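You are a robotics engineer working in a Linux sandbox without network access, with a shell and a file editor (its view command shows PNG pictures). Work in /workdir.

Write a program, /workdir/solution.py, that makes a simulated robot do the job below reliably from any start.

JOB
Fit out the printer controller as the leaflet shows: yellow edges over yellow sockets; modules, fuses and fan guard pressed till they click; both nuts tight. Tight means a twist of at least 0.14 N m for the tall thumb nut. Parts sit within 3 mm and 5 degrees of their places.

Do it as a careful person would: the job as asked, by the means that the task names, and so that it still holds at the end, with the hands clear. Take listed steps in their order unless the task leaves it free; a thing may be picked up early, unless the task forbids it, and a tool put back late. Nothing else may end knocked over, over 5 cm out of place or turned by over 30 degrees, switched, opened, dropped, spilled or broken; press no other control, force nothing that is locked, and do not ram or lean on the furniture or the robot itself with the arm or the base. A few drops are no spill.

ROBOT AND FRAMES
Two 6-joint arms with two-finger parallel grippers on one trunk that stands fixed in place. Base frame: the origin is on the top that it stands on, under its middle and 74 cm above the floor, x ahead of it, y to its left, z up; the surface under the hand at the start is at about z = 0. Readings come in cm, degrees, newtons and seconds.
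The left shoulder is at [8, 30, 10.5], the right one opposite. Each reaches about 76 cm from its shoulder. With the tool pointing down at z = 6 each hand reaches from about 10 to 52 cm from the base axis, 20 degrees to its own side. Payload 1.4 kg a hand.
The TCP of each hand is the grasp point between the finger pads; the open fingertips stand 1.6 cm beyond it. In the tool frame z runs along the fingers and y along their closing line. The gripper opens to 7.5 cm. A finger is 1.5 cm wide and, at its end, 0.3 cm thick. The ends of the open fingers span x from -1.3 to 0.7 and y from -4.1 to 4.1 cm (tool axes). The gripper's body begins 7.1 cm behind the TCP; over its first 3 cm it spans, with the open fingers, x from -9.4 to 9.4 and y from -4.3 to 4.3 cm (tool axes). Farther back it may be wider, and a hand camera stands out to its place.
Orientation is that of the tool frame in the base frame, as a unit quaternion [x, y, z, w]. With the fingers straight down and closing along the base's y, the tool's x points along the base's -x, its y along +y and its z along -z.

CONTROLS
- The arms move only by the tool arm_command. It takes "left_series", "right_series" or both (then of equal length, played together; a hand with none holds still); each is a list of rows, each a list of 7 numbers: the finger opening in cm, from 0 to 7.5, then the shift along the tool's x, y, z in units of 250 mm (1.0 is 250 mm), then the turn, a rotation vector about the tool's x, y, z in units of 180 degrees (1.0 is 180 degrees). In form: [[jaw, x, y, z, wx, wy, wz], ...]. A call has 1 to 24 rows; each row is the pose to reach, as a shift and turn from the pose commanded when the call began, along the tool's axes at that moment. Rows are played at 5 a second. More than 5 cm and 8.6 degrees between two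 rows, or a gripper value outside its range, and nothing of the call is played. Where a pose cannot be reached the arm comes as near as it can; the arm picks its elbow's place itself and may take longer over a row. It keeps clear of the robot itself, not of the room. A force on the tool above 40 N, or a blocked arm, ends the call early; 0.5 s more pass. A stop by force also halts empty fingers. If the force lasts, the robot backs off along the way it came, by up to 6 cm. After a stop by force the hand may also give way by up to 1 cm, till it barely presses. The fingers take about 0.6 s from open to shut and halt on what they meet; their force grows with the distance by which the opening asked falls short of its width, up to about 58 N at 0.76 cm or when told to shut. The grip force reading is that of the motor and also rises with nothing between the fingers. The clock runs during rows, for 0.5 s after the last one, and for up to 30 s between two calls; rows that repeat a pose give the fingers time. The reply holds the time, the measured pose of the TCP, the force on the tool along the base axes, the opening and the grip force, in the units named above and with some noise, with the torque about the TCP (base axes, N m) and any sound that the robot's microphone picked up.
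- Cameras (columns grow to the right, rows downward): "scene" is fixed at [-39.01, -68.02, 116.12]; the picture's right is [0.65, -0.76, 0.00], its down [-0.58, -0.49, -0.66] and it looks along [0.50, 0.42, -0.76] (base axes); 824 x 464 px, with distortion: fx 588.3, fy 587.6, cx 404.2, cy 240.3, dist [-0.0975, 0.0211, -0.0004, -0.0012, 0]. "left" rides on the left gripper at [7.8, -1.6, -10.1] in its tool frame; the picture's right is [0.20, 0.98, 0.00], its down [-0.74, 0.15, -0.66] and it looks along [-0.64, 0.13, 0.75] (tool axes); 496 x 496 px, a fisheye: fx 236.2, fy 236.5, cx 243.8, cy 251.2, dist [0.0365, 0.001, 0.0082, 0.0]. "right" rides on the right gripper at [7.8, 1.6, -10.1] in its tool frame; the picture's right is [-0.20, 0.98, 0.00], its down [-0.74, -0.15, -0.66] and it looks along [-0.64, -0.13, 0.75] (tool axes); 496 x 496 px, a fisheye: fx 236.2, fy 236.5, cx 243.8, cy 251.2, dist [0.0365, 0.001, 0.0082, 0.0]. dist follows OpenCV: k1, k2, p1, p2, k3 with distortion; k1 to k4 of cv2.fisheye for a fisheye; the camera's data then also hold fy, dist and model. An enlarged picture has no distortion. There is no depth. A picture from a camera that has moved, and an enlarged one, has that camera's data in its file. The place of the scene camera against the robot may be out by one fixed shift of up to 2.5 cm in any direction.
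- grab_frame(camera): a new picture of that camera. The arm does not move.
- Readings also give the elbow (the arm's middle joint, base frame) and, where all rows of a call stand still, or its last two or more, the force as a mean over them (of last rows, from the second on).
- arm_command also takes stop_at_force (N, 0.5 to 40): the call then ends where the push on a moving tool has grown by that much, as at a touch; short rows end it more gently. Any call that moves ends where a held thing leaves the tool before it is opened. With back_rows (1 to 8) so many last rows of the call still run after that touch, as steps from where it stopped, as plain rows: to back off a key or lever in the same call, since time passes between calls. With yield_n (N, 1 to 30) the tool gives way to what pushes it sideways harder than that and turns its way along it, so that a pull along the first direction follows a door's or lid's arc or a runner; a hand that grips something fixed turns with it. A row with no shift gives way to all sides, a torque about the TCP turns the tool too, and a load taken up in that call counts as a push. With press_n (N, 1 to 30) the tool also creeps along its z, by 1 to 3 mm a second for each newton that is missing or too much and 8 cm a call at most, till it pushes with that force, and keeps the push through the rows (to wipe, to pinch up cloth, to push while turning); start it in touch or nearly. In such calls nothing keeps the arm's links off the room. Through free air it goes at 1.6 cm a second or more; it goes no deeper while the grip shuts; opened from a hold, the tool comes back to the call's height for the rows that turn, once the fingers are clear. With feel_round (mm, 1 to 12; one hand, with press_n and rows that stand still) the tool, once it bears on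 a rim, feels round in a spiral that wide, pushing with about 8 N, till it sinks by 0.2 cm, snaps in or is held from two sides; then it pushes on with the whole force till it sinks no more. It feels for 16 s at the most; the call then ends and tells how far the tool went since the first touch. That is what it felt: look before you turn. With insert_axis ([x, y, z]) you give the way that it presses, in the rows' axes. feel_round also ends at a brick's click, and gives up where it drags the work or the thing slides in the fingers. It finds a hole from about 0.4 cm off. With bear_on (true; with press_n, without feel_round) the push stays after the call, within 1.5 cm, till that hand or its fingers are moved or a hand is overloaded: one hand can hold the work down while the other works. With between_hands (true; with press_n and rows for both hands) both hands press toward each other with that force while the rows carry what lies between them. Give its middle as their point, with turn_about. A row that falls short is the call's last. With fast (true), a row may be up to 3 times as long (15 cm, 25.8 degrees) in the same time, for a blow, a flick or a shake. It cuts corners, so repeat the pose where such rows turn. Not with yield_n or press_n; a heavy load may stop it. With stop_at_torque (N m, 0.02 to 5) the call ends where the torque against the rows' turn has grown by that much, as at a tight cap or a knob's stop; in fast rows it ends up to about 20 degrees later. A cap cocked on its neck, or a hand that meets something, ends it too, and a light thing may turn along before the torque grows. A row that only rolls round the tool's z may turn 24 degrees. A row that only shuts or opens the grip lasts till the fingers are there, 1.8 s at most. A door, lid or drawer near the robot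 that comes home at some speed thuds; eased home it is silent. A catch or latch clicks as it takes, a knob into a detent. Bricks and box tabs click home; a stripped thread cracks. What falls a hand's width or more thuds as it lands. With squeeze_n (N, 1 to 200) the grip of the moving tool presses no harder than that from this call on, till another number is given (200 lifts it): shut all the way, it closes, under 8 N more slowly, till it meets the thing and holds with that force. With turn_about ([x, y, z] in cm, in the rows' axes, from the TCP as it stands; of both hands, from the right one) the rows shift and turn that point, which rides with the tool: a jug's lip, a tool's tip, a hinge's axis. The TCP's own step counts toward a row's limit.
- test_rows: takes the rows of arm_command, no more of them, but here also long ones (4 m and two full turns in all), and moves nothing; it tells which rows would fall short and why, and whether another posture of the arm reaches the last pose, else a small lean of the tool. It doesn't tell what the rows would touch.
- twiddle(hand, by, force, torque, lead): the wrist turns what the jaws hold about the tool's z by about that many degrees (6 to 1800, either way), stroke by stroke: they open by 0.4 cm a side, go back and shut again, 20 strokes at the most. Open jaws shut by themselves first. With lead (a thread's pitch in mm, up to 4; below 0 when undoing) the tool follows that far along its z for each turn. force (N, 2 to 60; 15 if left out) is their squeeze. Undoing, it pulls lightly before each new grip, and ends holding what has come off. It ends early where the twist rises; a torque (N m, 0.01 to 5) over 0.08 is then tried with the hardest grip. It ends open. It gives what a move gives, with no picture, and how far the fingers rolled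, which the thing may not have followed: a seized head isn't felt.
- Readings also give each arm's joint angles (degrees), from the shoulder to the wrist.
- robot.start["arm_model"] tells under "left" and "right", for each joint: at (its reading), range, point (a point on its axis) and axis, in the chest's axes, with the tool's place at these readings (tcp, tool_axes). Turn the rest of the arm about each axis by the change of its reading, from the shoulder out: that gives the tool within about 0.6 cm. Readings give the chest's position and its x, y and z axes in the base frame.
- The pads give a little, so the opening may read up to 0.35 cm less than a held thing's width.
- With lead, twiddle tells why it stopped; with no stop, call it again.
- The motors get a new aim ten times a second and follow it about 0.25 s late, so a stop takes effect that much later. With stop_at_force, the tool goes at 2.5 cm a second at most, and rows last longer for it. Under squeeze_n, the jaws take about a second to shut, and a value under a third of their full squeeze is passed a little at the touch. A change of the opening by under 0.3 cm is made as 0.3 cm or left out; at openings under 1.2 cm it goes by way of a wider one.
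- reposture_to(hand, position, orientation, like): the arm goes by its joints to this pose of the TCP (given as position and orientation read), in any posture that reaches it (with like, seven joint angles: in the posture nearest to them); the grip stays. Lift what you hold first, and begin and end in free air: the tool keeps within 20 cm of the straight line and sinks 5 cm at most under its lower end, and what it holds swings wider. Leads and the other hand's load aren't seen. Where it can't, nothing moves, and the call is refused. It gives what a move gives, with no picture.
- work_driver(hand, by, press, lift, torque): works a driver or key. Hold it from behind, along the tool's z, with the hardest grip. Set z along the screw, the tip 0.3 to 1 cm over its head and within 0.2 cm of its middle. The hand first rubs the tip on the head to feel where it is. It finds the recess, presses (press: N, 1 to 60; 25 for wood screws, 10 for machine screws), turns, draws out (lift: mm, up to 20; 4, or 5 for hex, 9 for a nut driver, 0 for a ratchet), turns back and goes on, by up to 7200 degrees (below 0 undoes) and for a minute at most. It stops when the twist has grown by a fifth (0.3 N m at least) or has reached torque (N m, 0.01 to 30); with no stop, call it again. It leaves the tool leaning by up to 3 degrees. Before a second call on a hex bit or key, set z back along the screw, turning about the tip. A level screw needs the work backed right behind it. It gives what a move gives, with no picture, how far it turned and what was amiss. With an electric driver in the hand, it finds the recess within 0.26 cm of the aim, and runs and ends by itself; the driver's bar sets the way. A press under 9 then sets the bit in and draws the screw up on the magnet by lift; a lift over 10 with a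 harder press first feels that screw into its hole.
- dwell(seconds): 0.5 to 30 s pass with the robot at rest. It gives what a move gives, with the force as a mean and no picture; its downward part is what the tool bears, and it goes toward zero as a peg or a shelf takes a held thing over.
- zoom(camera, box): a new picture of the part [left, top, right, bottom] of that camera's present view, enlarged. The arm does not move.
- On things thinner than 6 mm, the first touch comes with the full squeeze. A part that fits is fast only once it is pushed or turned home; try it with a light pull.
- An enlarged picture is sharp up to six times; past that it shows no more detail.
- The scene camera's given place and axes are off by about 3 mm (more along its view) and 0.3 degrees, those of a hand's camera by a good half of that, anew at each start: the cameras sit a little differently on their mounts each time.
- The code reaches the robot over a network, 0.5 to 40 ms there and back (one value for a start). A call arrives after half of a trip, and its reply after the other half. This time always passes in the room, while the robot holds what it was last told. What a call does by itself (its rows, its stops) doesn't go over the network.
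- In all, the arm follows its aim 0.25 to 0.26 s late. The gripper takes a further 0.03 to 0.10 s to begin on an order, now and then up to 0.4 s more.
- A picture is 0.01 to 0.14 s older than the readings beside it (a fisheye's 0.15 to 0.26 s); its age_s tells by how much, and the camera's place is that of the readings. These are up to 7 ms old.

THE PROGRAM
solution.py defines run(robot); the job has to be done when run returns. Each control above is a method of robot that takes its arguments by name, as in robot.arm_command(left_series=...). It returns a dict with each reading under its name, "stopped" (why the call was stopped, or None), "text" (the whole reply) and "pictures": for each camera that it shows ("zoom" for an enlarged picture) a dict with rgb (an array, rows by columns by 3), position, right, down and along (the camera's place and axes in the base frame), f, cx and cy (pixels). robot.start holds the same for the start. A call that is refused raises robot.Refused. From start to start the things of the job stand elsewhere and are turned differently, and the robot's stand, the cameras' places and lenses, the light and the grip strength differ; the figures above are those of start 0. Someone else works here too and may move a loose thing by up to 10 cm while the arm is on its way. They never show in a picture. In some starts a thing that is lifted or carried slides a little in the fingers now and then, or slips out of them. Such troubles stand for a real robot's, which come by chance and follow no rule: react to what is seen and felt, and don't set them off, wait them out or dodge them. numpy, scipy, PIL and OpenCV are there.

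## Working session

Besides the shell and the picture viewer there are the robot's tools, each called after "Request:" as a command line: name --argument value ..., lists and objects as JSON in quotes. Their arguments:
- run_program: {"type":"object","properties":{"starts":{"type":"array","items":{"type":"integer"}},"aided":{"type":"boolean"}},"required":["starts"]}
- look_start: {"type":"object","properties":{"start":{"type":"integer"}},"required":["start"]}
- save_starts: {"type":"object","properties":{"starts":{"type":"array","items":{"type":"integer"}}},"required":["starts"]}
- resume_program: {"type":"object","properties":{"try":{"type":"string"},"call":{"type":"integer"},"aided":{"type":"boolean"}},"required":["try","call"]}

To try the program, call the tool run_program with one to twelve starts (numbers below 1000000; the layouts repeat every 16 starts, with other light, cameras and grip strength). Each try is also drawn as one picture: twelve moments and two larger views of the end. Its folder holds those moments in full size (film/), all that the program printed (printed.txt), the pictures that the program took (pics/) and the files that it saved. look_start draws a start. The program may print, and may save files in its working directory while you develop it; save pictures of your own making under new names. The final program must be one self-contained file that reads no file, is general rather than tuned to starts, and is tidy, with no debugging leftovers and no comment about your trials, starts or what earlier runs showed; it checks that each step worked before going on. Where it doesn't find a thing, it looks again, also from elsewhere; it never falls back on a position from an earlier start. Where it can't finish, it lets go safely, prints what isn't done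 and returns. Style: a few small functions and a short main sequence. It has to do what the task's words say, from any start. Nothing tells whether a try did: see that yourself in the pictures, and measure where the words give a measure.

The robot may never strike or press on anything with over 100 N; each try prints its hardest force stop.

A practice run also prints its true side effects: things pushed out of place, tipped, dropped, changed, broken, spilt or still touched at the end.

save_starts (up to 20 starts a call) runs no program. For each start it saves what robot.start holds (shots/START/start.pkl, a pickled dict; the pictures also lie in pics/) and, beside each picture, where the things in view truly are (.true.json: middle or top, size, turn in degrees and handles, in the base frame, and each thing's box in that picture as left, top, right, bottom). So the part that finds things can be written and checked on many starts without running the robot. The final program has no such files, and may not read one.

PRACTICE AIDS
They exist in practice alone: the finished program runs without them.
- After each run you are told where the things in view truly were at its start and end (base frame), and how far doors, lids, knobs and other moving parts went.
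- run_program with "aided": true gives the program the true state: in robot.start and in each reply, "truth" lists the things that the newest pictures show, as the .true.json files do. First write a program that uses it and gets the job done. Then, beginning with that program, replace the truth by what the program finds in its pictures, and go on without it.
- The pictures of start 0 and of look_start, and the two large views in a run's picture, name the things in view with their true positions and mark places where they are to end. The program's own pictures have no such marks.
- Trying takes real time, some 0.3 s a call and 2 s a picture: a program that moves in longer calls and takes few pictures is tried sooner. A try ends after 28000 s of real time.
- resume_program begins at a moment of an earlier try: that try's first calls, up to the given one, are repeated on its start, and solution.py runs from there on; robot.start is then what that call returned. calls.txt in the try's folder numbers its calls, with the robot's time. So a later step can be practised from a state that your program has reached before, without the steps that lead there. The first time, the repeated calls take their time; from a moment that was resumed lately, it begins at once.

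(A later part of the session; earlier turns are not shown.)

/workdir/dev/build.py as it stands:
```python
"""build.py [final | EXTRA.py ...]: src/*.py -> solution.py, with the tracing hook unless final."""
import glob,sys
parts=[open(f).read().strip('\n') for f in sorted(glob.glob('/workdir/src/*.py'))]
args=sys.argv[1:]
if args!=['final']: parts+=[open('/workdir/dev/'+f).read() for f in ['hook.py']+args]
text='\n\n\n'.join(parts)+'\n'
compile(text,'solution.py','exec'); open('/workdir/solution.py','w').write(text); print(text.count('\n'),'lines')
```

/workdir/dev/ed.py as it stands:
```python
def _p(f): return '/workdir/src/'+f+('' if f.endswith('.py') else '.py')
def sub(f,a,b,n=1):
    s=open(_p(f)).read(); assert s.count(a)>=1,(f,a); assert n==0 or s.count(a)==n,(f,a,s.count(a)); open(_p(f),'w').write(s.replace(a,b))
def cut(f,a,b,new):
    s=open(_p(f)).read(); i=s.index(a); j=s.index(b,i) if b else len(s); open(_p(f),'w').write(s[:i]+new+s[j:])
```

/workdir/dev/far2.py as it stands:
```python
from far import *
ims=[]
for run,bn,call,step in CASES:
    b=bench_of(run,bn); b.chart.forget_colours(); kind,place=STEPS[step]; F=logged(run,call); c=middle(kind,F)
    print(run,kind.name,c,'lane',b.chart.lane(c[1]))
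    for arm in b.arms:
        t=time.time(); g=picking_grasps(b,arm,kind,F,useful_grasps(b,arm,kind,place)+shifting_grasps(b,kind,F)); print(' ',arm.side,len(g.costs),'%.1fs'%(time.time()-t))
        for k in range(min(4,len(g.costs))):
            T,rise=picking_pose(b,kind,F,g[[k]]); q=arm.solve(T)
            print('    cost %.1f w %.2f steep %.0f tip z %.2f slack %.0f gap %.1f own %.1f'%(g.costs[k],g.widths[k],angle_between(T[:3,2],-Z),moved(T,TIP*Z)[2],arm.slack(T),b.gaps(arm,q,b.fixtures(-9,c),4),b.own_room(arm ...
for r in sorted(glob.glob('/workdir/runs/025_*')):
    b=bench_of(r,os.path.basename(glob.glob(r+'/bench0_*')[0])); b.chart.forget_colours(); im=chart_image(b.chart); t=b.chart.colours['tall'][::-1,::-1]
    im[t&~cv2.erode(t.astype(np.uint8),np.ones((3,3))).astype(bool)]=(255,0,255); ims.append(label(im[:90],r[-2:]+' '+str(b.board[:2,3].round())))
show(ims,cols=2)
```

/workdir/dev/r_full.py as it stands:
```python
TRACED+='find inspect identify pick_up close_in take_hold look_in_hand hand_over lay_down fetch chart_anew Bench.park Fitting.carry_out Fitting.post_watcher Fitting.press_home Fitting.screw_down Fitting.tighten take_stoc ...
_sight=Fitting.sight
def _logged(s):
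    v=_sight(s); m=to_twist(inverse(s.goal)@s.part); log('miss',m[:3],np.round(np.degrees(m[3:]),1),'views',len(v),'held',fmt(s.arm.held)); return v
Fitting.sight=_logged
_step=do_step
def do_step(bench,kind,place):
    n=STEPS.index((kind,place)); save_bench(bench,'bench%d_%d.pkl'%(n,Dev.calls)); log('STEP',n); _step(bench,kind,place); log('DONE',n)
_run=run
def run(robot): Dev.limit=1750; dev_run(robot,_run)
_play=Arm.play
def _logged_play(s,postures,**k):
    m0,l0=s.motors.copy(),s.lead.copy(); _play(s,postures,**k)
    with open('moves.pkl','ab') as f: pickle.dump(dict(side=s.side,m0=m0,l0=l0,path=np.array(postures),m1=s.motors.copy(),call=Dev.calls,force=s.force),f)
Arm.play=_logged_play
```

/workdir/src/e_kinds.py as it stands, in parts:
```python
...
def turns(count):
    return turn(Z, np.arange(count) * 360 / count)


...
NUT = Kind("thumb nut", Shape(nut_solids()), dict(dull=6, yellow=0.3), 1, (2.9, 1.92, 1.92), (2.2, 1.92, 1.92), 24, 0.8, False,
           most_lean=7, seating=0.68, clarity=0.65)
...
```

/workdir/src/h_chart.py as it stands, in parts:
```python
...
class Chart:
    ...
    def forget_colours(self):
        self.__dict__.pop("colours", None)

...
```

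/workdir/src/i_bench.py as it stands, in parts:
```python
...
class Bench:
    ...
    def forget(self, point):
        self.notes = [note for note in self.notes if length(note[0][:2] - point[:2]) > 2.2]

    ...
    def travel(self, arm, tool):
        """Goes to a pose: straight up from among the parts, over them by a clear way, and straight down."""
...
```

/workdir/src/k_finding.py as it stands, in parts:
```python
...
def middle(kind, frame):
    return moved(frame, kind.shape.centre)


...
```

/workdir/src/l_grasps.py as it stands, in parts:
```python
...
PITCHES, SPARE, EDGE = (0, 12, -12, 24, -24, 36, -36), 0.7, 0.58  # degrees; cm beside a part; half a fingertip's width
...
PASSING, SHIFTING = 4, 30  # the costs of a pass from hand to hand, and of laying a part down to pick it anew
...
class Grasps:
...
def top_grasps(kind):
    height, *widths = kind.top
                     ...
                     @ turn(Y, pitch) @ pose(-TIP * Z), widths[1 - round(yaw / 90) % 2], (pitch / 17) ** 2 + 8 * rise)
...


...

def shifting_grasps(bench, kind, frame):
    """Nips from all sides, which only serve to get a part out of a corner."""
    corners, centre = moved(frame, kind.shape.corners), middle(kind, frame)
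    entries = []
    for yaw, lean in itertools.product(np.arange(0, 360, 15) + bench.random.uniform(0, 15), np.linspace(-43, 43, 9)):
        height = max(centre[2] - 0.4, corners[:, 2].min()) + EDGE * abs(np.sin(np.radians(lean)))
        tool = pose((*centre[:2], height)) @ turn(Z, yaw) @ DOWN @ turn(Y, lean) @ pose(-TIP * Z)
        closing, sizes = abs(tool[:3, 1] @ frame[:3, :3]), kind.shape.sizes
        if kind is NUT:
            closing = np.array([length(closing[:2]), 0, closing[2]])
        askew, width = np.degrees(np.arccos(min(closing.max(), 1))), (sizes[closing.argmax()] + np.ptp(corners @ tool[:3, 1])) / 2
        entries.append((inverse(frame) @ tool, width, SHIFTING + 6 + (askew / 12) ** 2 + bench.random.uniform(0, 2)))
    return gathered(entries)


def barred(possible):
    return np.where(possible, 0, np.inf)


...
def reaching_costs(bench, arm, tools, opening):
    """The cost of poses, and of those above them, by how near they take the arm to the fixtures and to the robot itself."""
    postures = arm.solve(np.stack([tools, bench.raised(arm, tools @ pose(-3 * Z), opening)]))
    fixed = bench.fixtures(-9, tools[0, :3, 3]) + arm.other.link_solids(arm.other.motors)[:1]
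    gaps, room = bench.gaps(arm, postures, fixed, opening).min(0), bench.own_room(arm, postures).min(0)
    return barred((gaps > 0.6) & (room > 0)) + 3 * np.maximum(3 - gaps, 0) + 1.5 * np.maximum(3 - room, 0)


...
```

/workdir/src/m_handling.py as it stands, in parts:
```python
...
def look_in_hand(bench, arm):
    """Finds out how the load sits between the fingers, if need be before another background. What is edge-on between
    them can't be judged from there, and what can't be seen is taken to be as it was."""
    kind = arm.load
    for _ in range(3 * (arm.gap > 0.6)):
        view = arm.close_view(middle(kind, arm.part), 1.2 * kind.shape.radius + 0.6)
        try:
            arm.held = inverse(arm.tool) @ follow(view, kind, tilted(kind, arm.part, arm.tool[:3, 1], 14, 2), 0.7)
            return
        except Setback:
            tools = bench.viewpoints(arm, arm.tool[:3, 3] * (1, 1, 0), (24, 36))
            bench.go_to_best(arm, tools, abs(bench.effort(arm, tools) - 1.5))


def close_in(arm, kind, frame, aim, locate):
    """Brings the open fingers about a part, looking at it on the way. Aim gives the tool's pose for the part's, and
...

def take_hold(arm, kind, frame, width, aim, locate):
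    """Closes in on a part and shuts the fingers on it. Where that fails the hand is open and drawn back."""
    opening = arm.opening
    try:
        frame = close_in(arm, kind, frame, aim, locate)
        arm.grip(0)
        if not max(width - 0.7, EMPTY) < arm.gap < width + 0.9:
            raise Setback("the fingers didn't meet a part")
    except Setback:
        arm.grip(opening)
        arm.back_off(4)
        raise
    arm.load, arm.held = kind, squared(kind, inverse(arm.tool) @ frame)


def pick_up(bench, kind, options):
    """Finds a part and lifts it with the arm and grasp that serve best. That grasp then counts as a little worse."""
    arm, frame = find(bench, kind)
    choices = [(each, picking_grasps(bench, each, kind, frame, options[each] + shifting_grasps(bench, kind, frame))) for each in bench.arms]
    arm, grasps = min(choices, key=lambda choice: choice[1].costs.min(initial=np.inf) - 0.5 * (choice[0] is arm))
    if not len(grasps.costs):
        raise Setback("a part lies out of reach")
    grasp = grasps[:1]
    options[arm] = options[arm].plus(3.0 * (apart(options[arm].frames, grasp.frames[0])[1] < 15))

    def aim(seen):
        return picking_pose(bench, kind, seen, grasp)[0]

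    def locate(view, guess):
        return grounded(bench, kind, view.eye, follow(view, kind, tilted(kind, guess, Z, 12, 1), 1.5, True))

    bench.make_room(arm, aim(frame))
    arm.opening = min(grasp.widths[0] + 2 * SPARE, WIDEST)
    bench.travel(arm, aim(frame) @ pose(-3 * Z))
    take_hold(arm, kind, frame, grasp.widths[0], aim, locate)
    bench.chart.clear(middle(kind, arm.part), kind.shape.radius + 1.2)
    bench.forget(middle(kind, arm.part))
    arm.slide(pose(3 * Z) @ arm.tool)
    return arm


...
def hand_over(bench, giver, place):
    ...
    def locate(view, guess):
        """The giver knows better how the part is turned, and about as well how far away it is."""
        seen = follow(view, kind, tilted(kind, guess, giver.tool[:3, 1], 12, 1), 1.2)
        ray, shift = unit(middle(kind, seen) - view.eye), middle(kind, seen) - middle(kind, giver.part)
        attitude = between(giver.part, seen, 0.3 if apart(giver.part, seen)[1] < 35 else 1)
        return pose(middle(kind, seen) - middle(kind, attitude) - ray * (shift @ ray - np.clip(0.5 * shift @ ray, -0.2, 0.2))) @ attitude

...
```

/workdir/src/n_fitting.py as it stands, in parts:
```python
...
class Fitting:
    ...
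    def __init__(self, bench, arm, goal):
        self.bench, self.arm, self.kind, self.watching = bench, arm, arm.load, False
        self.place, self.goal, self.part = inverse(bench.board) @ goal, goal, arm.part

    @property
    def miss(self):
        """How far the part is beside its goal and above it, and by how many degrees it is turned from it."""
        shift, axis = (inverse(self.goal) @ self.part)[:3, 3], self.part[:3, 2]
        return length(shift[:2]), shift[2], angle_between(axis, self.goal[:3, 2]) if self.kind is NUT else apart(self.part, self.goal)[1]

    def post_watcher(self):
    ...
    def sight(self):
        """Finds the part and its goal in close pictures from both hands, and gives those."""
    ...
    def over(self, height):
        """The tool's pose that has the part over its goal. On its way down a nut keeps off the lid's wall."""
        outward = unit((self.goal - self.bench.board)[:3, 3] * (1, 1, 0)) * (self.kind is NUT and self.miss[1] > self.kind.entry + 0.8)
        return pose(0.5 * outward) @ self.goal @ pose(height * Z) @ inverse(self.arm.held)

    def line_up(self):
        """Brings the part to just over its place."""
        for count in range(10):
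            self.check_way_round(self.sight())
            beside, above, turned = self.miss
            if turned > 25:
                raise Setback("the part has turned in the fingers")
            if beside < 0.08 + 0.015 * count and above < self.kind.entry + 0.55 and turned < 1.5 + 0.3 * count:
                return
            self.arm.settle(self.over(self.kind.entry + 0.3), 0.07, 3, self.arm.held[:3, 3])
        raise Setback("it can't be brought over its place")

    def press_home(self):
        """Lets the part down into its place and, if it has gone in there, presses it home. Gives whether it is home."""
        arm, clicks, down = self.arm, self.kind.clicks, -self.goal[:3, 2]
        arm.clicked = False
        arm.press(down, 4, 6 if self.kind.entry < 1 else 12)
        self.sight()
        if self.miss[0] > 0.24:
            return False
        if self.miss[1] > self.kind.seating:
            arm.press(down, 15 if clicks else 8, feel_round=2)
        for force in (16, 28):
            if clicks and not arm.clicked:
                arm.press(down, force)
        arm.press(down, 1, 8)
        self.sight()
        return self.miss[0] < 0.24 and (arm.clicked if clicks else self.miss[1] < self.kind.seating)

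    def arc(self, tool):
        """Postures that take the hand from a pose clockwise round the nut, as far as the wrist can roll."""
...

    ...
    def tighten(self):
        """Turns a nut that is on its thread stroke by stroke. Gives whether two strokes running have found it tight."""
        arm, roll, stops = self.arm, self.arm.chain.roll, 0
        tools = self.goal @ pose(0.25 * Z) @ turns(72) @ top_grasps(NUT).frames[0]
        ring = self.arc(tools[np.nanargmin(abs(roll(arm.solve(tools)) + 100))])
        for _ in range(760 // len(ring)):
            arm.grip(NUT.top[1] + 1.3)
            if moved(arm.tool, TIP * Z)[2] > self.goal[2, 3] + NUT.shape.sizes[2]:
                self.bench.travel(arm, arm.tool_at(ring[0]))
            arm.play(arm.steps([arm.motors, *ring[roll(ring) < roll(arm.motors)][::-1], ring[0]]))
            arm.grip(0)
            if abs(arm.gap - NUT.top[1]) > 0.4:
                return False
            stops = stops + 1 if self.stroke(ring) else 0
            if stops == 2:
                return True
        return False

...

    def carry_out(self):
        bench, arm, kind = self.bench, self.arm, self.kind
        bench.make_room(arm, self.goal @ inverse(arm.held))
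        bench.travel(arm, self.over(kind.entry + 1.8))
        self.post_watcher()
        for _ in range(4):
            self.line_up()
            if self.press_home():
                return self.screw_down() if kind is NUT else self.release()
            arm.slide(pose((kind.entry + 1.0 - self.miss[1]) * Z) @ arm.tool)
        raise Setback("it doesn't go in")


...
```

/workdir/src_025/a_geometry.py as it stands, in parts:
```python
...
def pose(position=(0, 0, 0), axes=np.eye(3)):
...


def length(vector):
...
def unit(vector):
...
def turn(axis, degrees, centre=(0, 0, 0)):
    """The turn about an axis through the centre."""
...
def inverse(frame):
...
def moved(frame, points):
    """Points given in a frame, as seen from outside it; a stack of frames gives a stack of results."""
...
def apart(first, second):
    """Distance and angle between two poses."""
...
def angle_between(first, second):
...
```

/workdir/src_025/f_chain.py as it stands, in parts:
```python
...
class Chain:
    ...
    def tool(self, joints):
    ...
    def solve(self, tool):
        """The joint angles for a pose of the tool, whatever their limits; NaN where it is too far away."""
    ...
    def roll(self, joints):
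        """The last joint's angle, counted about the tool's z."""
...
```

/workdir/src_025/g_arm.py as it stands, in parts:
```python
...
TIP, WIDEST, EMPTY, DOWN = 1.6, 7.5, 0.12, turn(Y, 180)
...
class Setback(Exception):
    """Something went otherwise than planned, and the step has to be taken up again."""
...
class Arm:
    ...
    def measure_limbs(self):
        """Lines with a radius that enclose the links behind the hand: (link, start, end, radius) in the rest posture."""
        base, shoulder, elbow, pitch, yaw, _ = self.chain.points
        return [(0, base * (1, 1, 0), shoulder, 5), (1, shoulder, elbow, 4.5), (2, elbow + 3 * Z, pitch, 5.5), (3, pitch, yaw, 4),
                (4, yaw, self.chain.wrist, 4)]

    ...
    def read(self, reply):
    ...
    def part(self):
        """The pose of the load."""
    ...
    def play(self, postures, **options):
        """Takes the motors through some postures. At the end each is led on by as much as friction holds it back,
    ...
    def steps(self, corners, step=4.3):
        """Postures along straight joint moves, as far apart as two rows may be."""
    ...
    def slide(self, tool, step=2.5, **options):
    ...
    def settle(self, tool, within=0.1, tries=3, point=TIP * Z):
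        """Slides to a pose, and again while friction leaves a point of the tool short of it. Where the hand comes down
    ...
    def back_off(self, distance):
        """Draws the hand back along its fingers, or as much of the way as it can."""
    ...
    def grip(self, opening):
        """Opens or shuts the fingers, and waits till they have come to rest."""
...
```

View /workdir/pics/m.png

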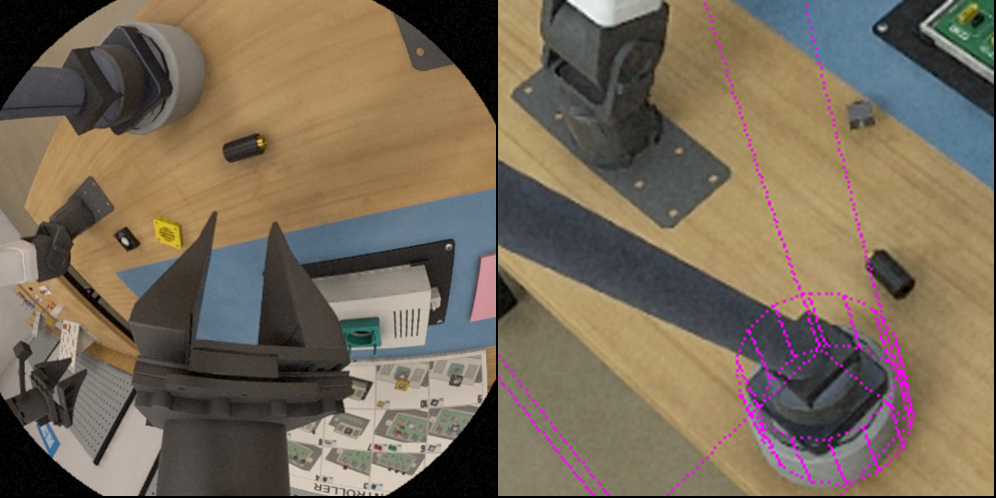

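```bash
cd /workdir/dev; export OMP_NUM_THREADS=1 OPENBLAS_NUM_THREADS=1; python - <<'EOF'
from ed import *
cut('l_grasps','def shifting_grasps(','def barred(','''def shifting_grasps(bench, kind, frame, count=1500):
    """Nips from all sides, which only serve to get a part out of a corner."""
    corners, centre, random = moved(frame, kind.shape.corners), middle(kind, frame), bench.random.uniform
    headings, leans, off_middle = turn(Z, random(0, 360, count)) @ DOWN, random(-60, 60, count).clip(-43, 43), random(-1, 1, count)
    lengths, widths = (np.ptp(corners @ headings[:, :3, k].T, axis=0) for k in (0, 1))
    heights = max(centre[2] - 0.4, corners[:, 2].min()) + EDGE * abs(np.sin(np.radians(leans)))
    tips = centre * (1, 1, 0) + np.outer(heights, Z) + (0.3 * off_middle * np.maximum(lengths - 1.5, 0))[:, None] * headings[:, :3, 0]
    closing = abs(headings[:, :3, 1] @ frame[:3, :3])
    if kind is NUT:
        closing[:, :2] = length(closing[:, :2])[:, None]
    askew = np.degrees(np.arccos(closing.max(1).clip(0, 1)))
    return Grasps(inverse(frame) @ pose(tips) @ headings @ turn(Y, leans) @ pose(-TIP * Z), (kind.shape.sizes[closing.argmax(1)] + widths) / 2,
                  SHIFTING + 6 + (askew / 12) ** 2 + 2 * off_middle ** 2)


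''')
sub('l_grasps','(room > 0)) + 3 * np.maximum(3 - gaps, 0) + 1.5 * np.maximum(3 - room, 0)','(room > 1)) + 3 * np.maximum(3 - gaps, 0) + 2 * np.maximum(4 - room, 0)')
sub('g_arm','(0, base * (1, 1, 0), shoulder, 5)','(0, base * (1, 1, 0), shoulder, 4.5)')
EOF
sed -i 's/for run,bn,call,step in CASES:\n    b=bench_of/&/' far2.py; python - <<'EOF'
s=open('far2.py').read()
s=s.replace("b.chart.forget_colours(); kind,place","b.chart.forget_colours(); [setattr(a,'limbs',a.measure_limbs()) for a in b.arms]; kind,place")
s=s[:s.index("for r in sorted")]
open('far2.py','w').write(s)
EOF
python far2.py
```

```text
025_start18 feed driver [58.54 19.1   0.78] lane [-70.    57.25]
  left 17 1.1s
    cost 40.2 w 2.47 steep 43 tip z 0.77 slack 39 gap 3.3 own 24.2 [  2.  49.  63.  49.  49. -64.] closing [ 0.13 -0.15  0.98]
    cost 40.2 w 2.46 steep 43 tip z 0.77 slack 41 gap 3.2 own 24.3 [  3.  47.  65.  47.  50. -62.] closing [ 0.11 -0.15  0.98]
    cost 40.3 w 2.44 steep 43 tip z 0.77 slack 43 gap 3.2 own 24.3 [  2.  46.  67.  45.  50. -60.] closing [ 0.08 -0.15  0.99]
    cost 40.6 w 2.43 steep 39 tip z 0.75 slack 7 gap 4.3 own 23.5 [ -4.  47.  77.  41.  52. 111.] closing [-0.07  0.15 -0.99]
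  right 0 0.8s
025_start22 relay [59.48 56.38  0.91] lane [-50.5   73.75]
  left 10 0.5s
    cost 41.4 w 2.44 steep 39 tip z 0.88 slack 10 gap 2.4 own 25.5 [-40.  73.  29.  67.  52. 108.] closing [ 0.08 -0.02  1.  ]
    cost 45.4 w 2.43 steep 43 tip z 0.91 slack 16 gap 1.2 own 25.8 [-34.  68.  28.  59.  54. -53.] closing [ 0.07  0.02 -1.  ]
    cost 45.5 w 2.47 steep 43 tip z 0.91 slack 25 gap 1.0 own 26.1 [-33.  63.  37.  52.  55. -49.] closing [ 0.12  0.02 -0.99]
    cost 45.8 w 2.47 steep 42 tip z 0.90 slack 24 gap 1.0 own 25.9 [-33.  64.  36.  54.  56. -49.] closing [ 0.12  0.02 -0.99]
  right 0 0.8s
025_start26 red fuse [59.87 26.76  0.15] lane [-60.75  68.75]
  left 11 1.2s
    cost 52.3 w 2.19 steep 35 tip z 0.22 slack 10 gap 1.8 own 23.4 [-11.  48.  74.  44.  56. 108.] closing [ 0.02 -0.58  0.82]
    cost 54.0 w 2.18 steep 27 tip z 0.16 slack 6 gap 0.8 own 23.2 [ -9.  46.  73.  46.  64. 112.] closing [ 0.03 -0.53  0.85]
    cost 55.1 w 2.20 steep 34 tip z 0.21 slack 18 gap 2.0 own 23.4 [-12.  53.  64.  53.  56. 100.] closing [ 0.01 -0.66  0.75]
    cost 55.3 w 2.20 steep 35 tip z 0.23 slack 22 gap 2.2 own 23.5 [-12.  56.  60.  57.  54.  96.] closing [ 0.01 -0.7   0.72]
  right 0 0.9s
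025_start31 thumb nut [ 13.81 -25.23   1.02] lane [-74.    41.25]
  left 4 0.8s
    cost 50.9 w 2.60 steep 43 tip z 1.02 slack 53 gap 1.8 own 25.3 [ 73.  45.  71.  35.  55. -44.] closing [-0.63 -0.62 -0.47]
    cost 51.5 w 2.61 steep 43 tip z 1.02 slack 53 gap 2.3 own 25.5 [ 74.  46.  70.  35.  56. -43.] closing [-0.63 -0.62 -0.47]
    cost 54.5 w 2.66 steep 40 tip z 0.99 slack 51 gap 2.7 own 25.3 [ 74.  45.  70.  37.  59. -41.] closing [-0.61 -0.6  -0.51]
    cost 54.6 w 2.71 steep 43 tip z 1.02 slack 57 gap 2.7 own 25.3 [ 74.  42.  76.  29.  59. -37.] closing [-0.59 -0.58 -0.56]
  right 0 0.6s
```

```bash
cd /workdir/dev; export OMP_NUM_THREADS=1 OPENBLAS_NUM_THREADS=1; python - <<'EOF'
from ed import *
sub('l_grasps','''    lengths, widths = (np.ptp(corners @ headings[:, :3, k].T, axis=0) for k in (0, 1))
''','''    lengths = np.ptp(corners @ headings[:, :3, 0].T, axis=0)
''')
sub('l_grasps','''    return Grasps(inverse(frame) @ pose(tips) @ headings @ turn(Y, leans) @ pose(-TIP * Z), (kind.shape.sizes[closing.argmax(1)] + widths) / 2,
                  SHIFTING + 6 + (askew / 12) ** 2 + 2 * off_middle ** 2)''','''    return Grasps(inverse(frame) @ pose(tips) @ headings @ turn(Y, leans) @ pose(-TIP * Z),
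                  kind.shape.sizes[closing.argmax(1)] + askew / 100, SHIFTING + 6 + (askew / 12) ** 2 + 2 * off_middle ** 2)''')
EOF
python ho.py 025 | tail -40; grep -h -B14 -A3 "didn't meet" ../runs/025_start27/log.txt | cut -c1-200 | grep -v "^--" | head -40
```

```text
missed 20 917 0.5 share 0.53 taker-giver -0.00
missed 20 931 0.5 share 0.44 taker-giver -0.06
missed 20 945 0.5 share 0.49 taker-giver 0.02
missed 20 970 1.9 share 0.59 taker-giver 0.79
missed 23 762 0.5 share 0.60 taker-giver 0.81
missed 27 783 0.5 share 0.51 taker-giver 0.90
missed 27 797 0.5 share 0.49 taker-giver 0.84
missed 27 811 0.5 share 0.41 taker-giver 1.15
missed 27 825 1.9 share 0.46 taker-giver 2.77
missed 27 841 0.5 share 0.52 taker-giver 1.30
missed 27 855 0.5 share 0.42 taker-giver 0.64
missed 27 869 1.9 share 0.67 taker-giver 1.35
missed 27 885 1.9 share 0.41 taker-giver 1.84
missed 27 901 1.9 share 0.51 taker-giver 1.60
missed 27 917 1.9 share 0.59 taker-giver 1.33
axis driver 33 taker err mean -0.11 sd 0.16 max 0.52 | giver err mean -0.12 sd 0.26 max 0.86
feed driver 10 taker err mean -0.15 sd 0.09 max 0.32 | giver err mean -0.01 sd 0.19 max 0.40
relay 17 taker err mean 0.03 sd 0.26 max 0.69 | giver err mean -0.15 sd 0.17 max 0.49
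green fuse 9 taker err mean -0.05 sd 0.55 max 0.79 | giver err mean -0.23 sd 0.29 max 0.63
red fuse 7 taker err mean -0.14 sd 0.47 max 0.84 | giver err mean -0.25 sd 0.17 max 0.64
thumb nut 12 taker err mean -0.15 sd 0.16 max 0.46 | giver err mean -0.10 sd 0.22 max 0.44
0 0.27; 0.3 0.25; 0.5 0.24; 0.7 0.26; 0.85 0.27; 1 0.3; now 0.24
[('green', '17', 540, np.float64(0.49), 175, np.float64(0.74), np.float64(0.07)), ('red f', '17', 590, np.float64(0.53), 168, np.float64(-0.6), np.float64(-0.12)), ('thumb', '17', 902, np.float64(0.63), 169, np.float64(-0.46), np.float64(-0.44)), ('green', '20', 831, np.float64(0.48), 194, np.float64(0.65), np.float64(0.25)), ('red f', '23', 776, np.float64(0.51), 199, np.float64(-0.84), np.float64(-0.64)), ('green', '25', 495, np.float64(0.49), 141, np.float64(-0.7), np.float64(-0.32)), ('red f', '25', 553, np.float64(0.6), 169, np.float64(0.73), np.float64(-0.14)), ('axis ', '26', 72, np.float64(0.53), 478, np.float64(-0.52), np.float64(-0.61)), ('green', '26', 605, np.float64(0.56), 173, np.float64(-0.63), np.float64(-0.49)), ('axis ', '27', 303, np.float64(0.46), 600, np.float64(-0.5), np.float64(-0.63)), ('green', '31', 541, np.float64(0.56), 119, np.float64(-0.79), np.float64(0.05)), ('relay', '35', 444, np.float64(0.61), 170, np.float64(-0.69), np.float64(-0.34))]
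 781 1517.1      look_in_hand  left
 782 1517.1        ~ track red fuse <[17.01 -0.35 8.99 z(0.49 -0.72 0.49) x(0.17 -0.47 -0.86)] share 0.57 n 225>
 783 1521.6      . arm r 19  jaw 1.90 gap 1.89 grip 0 p [19.26 -5.55 12.09] F [ 0 -1  1]   
 783 1521.6      take_hold right red fuse [17.00 -0.37 9.02 z(0.48 -0.72 0.49) x(0.17 -0.47 -0.86)] 0.50  
 783 1521.6        close_in right red fuse [17.00 -0.37 9.02 z(0.48 -0.72 0.49) x(0.17 -0.47 -0.86)]  
 784 1521.6          ~ track red fuse <[16.97 0.35 8.42 z(0.51 -0.76 0.40) x(0.16 -0.38 -0.91)] share 0.50 n 205>
 785 1523.7          . arm r 7  jaw 1.90 gap 1.89 grip 0 p [18.36 -3.11 10.57] F [-2 -1  1]   
 786 1523.7          ~ track red fuse <[17.00 0.35 8.45 z(0.51 -0.76 0.40) x(0.16 -0.38 -0.91)] share 0.51 n 206>
 787 1525.7          . arm r 7  jaw 1.90 gap 1.89 grip 0 p [17.31 -1.74  9.9 ] F [-1 -3 -1]   
 788 1527.5          . arm r 6  jaw 1.90 gap 1.89 grip 0 p [17.75 -1.64  9.88] F [ 1 -2  0]   
 788 1527.5        = close_in [16.87 -0.25 8.74 z(0.49 -0.74 0.47) x(0.17 -0.44 -0.88)]
 789 1528.6        . arm r 2  jaw 0.00 gap 0.00 grip 39 p [17.92 -1.47  9.96] F [ 2 -1  0]   
 790 1529.7        . arm r 2  jaw 1.90 gap 1.89 grip 0 p [18.06 -1.55  9.83] F [ 2  0 -1]   
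 791 1531.6        . arm r 7  jaw 1.90 gap 1.89 grip 0 p [19.34 -4.87 11.67] F [-1  0 -1]   
 791 1531.6        SETBACK the fingers didn't meet a part
 791 1531.6      SETBACK the fingers didn't meet a part
 791 1531.6    SETBACK the fingers didn't meet a part
 791 1531.6  take_stock 
 792 1532.5    . arm l 2  jaw 0.00 gap 1.77 grip 50 p [16.35 -0.03 10.79] F [ 0 -1 -1]   
 792 1532.5  fetch  red fuse (-1.00, -5.60, 1.53) 
 795 1539.5      look_in_hand  left
 796 1539.5        ~ track red fuse <[18.96 -6.51 10.39 z(0.52 -0.69 0.51) x(-0.10 -0.64 -0.76)] share 0.51 n 233>
 797 1543.8      . arm r 18  jaw 1.90 gap 1.89 grip 0 p [ 21.38 -11.59  13.83] F [0 0 0]   
 797 1543.8      take_hold right red fuse [18.96 -6.61 10.45 z(0.52 -0.69 0.51) x(-0.10 -0.64 -0.76)] 0.50  
 797 1543.8        close_in right red fuse [18.96 -6.61 10.45 z(0.52 -0.69 0.51) x(-0.10 -0.64 -0.76)]  
 798 1543.8          ~ track red fuse <[18.43 -6.05 10.25 z(0.54 -0.72 0.44) x(-0.15 -0.60 -0.79)] share 0.51 n 201>
 799 1545.8          . arm r 7  jaw 1.90 gap 1.89 grip 0 p [19.87 -9.18 12.45] F [2 0 0]   
 800 1545.8          ~ track red fuse <[18.57 -5.80 9.99 z(0.52 -0.73 0.45) x(-0.15 -0.59 -0.79)] share 0.49 n 205>
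 801 1547.9          . arm r 7  jaw 1.90 gap 1.89 grip 0 p [18.97 -7.9  11.43] F [ 2 -3  1]   
 802 1549.6          . arm r 6  jaw 1.90 gap 1.89 grip 0 p [19.16 -7.88 11.36] F [-3 -3  0]   
 802 1549.6        = close_in [18.47 -6.26 10.40 z(0.52 -0.70 0.49) x(-0.11 -0.63 -0.77)]
 803 1550.6        . arm r 2  jaw 0.00 gap 0.00 grip 38 p [19.45 -7.6  11.48] F [ 0 -1  1]   stopped in row 2 (right hand): the held thing left the tool; the commanded pose is now the measured one
 804 1551.7        . arm r 2  jaw 1.90 gap 1.89 grip 0 p [19.43 -7.75 11.29] F [ 0 -2  0]   
 805 1553.6        . arm r 7  jaw 1.90 gap 1.89 grip 0 p [ 20.53 -10.85  13.5 ] F [-1  0  0]   
 805 1553.6        SETBACK the fingers didn't meet a part
 805 1553.6      SETBACK the fingers didn't meet a part
 805 1553.6    SETBACK the fingers didn't meet a part
 805 1553.6  take_stock 
 806 1554.5    . arm l 2  jaw 0.00 gap 1.77 grip 50 p [18.63 -5.12 12.04] F [0 0 1]   
 806 1554.5  fetch  red fuse (-1.00, -5.60, 1.53) 
```

```bash
cd /workdir/dev; export OMP_NUM_THREADS=1 OPENBLAS_NUM_THREADS=1; python - <<'EOF'
from ed import *
cut('m_handling','def take_hold(','    except Setback:\n        arm.grip(opening)','''def take_hold(arm, kind, frame, width, aim, locate):
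    """Closes in on a part and shuts the fingers on it; where they shut on nothing, they reach a little further.
    Where that fails too, the hand is open and drawn back."""
    opening = arm.opening
    try:
        frame = close_in(arm, kind, frame, aim, locate)
        further = pose(0.2 * (unit(middle(kind, frame) - (arm.tool @ arm.mount)[:3, 3]) + arm.tool[:3, 2]))
        arm.grip(0)
        for _ in range(2):
            if arm.gap < EMPTY:
                frame = further @ frame
                arm.grip(opening)
                arm.settle(aim(frame), 0.12, 2)
                arm.grip(0)
        if not max(width - 0.7, EMPTY) < arm.gap < width + 0.9:
            raise Setback("the fingers didn't meet a part")
''')
sub('m_handling','- ray * (shift @ ray - np.clip(0.5 * shift @ ray, -0.2, 0.2)))','+ ray * (0.1 - 0.5 * shift @ ray))')
sub('m_handling','    arm.slide(pose(3 * Z) @ arm.tool)\n    return arm','    arm.back_off(3.5)\n    return arm')
# nut
cut('n_fitting','        tools = self.goal @ pose(0.25 * Z) @ turns(72)','            arm.grip(0)\n            if abs(arm.gap - NUT','''        tools = self.goal @ pose(0.3 * Z) @ turns(72) @ top_grasps(NUT).frames[0]
        start = tools[np.nanargmin(abs(roll(arm.solve(tools)) + 100))]
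        ring, way_back = self.arc(start), self.arc(pose(0.45 * Z) @ start)[::-1]
        for _ in range(760 // len(ring)):
            arm.grip(NUT.top[1] + 1.3)
            if moved(arm.tool, TIP * Z)[2] > self.goal[2, 3] + NUT.shape.sizes[2] + NUT.entry:
                self.bench.travel(arm, pose(2.5 * Z) @ start)
                arm.settle(pose(1.8 * Z) @ start)
                arm.settle(start, 0.2, 2)
            else:
                arm.play(arm.steps([arm.motors, *way_back[roll(way_back) < roll(arm.motors)], ring[0]]))
''')
# drift
sub('n_fitting','''inverse(bench.board) @ goal, goal, arm.part
''','''inverse(bench.board) @ goal, goal, arm.part
        self.allowance = np.zeros(3)  # for the way that the part drifts as it is let down

    @property
    def shift(self):
        return (inverse(self.goal) @ self.part)[:3, 3]
''')
sub('n_fitting','''        shift, axis = (inverse(self.goal) @ self.part)[:3, 3], self.part[:3, 2]
        return length(shift[:2]), shift[2], angle_between(axis, self.goal[:3, 2]) if self.kind is NUT else apart(self.part, self.goal)[1]
''','''        turned = angle_between(self.part[:3, 2], self.goal[:3, 2]) if self.kind is NUT else apart(self.part, self.goal)[1]
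        return length(self.shift[:2]), self.shift[2], turned
''')
sub('n_fitting','self.goal @ pose(height * Z) @ inverse(self.arm.held)','self.goal @ pose(self.allowance + height * Z) @ inverse(self.arm.held)')
sub('n_fitting','''            beside, above, turned = self.miss
''','''            beside, (_, above, turned) = length((self.shift - self.allowance)[:2]), self.miss
''')
sub('n_fitting','''        if self.miss[0] > 0.24:
            return False
''','''        if self.miss[0] > 0.24:
            self.allowance[:2] = np.clip(self.allowance - 0.6 * self.shift, -0.25, 0.25)[:2]
            return False
''')
cut('n_fitting','        if kind is NUT:\n            self.post_watcher()\n        self.sight()','    def carry_out','''        left = self.part
        for anew in (kind is NUT, True):
            self.part = left
            with contextlib.suppress(Setback):
                if anew:
                    self.post_watcher()
                self.sight()
                if (np.array(self.miss) < (0.25, kind.seating if kind is NUT else 0.25, 5)).all():
                    return bench.forget(middle(kind, left))
        raise Setback("it hasn't stayed in its place")

''')
EOF
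sed -i 's/Dev.limit=1750/Dev.limit=2000/' r_full.py; cd ..; python dev/build.py r_full.py; cd dev; python far2.py | grep -c cost; cat sm; cat lg
```

```text
2246 lines
16
#!/usr/bin/env python
"""sm RUN... : one line per run of steps and setbacks"""
import sys,re,glob
for run in [r.split('/')[-1] for a in sys.argv[1:] for r in sorted(glob.glob('/workdir/runs/'+a+'*'))]:
    out=[];last=None;stack=[]
    for l in open('/workdir/runs/%s/log.txt'%run):
        m=re.match(r'\s*(\d+)\s+[\d.]+ ( *)(.*)',l)
        if not m: continue
        c,t=m[1],m[3].strip()
        if t.startswith('STEP'): out.append('| S%s@%s'%(t.split()[1],c))
        elif t.startswith('SETBACK') and (c,t)!=last: last=(c,t); out.append('%s:%s;'%(c,re.sub(r"\b(a|the|part|is|has|of|be|to|it|its)\b ?",'',t[8:])[:26].strip()))
        elif re.match('lay_down|chart_anew|REFUSED|Traceback',t): out.append('%s:%s'%(c,t[:5]))
        elif 'heard:' in t and not re.search('heard: (snap|click)$',t): out.append('%s:%s'%(c,t.split('heard:')[1][:12]))
    print(run,' '.join(out)[:int(__import__('os').environ.get('W',1100))])
#!/usr/bin/env python
"""lg RUN from to [level 0..3 | regex to keep] [width]"""
import sys,re
run,a,b=sys.argv[1],int(sys.argv[2]),int(sys.argv[3]); lv=sys.argv[4] if len(sys.argv)>4 else '1'; w=int(sys.argv[5]) if len(sys.argv)>5 else 130
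keep={'0':r'STEP|SETBACK|REFUSED|stopped|Error|^\d+ (lay_down|chart_anew|note_)|heard: (?!snap)'}
keep['1']=keep['0']+r'|miss|= identify|^\d+ (inspect|hand_over|screw)|heard|feel|torque'
keep['2']=r'^\d+ (?!= (find|inspect|close_in|pick_up|fetch|hand_over)|find|close_in|pick_up|look_in|identify|park|~|fetch|carry)'
keep['3']=r'^\d+ (?!= (find|inspect|pick_up|fetch|hand_over)|find|close_in|pick_up|identify|park|fetch|carry)'
last=''
for l in open('/workdir/runs/%s/log.txt'%run):
    m=re.match(r'\s*(\d+)\s+[\d.]+\s+(.*)',l)
    if not m or not a<=int(m[1])<=b: continue
    l=m[1]+' '+m[2]
    for x,y in ((r' +',' '),(r'\b0\.(\d)',r'.\1'),(r' x\([^)]*\)',''),(r' cpu [\d.]+',''),('; the commanded pose is now.*',''),(' share ',' '),(r'\. arm ',''),(r' n \d+>','>'),(' jaw ',' j'),(' gap ',' g'),(' grip ',' f'),(r"['{}:]",''),('axis driver','drv'),('thumb nut','nut'),(r'\[ ','['),(r' \]',']'),(' views ',' v')): l=re.sub(x,y,l)
    if lv in '01': l=re.sub(' held .*| z\\(.*','',l)
    if re.search(keep.get(lv,lv).replace('heard:','heard'),l) and l!=last: print(l[:w].rstrip()); last=l
```

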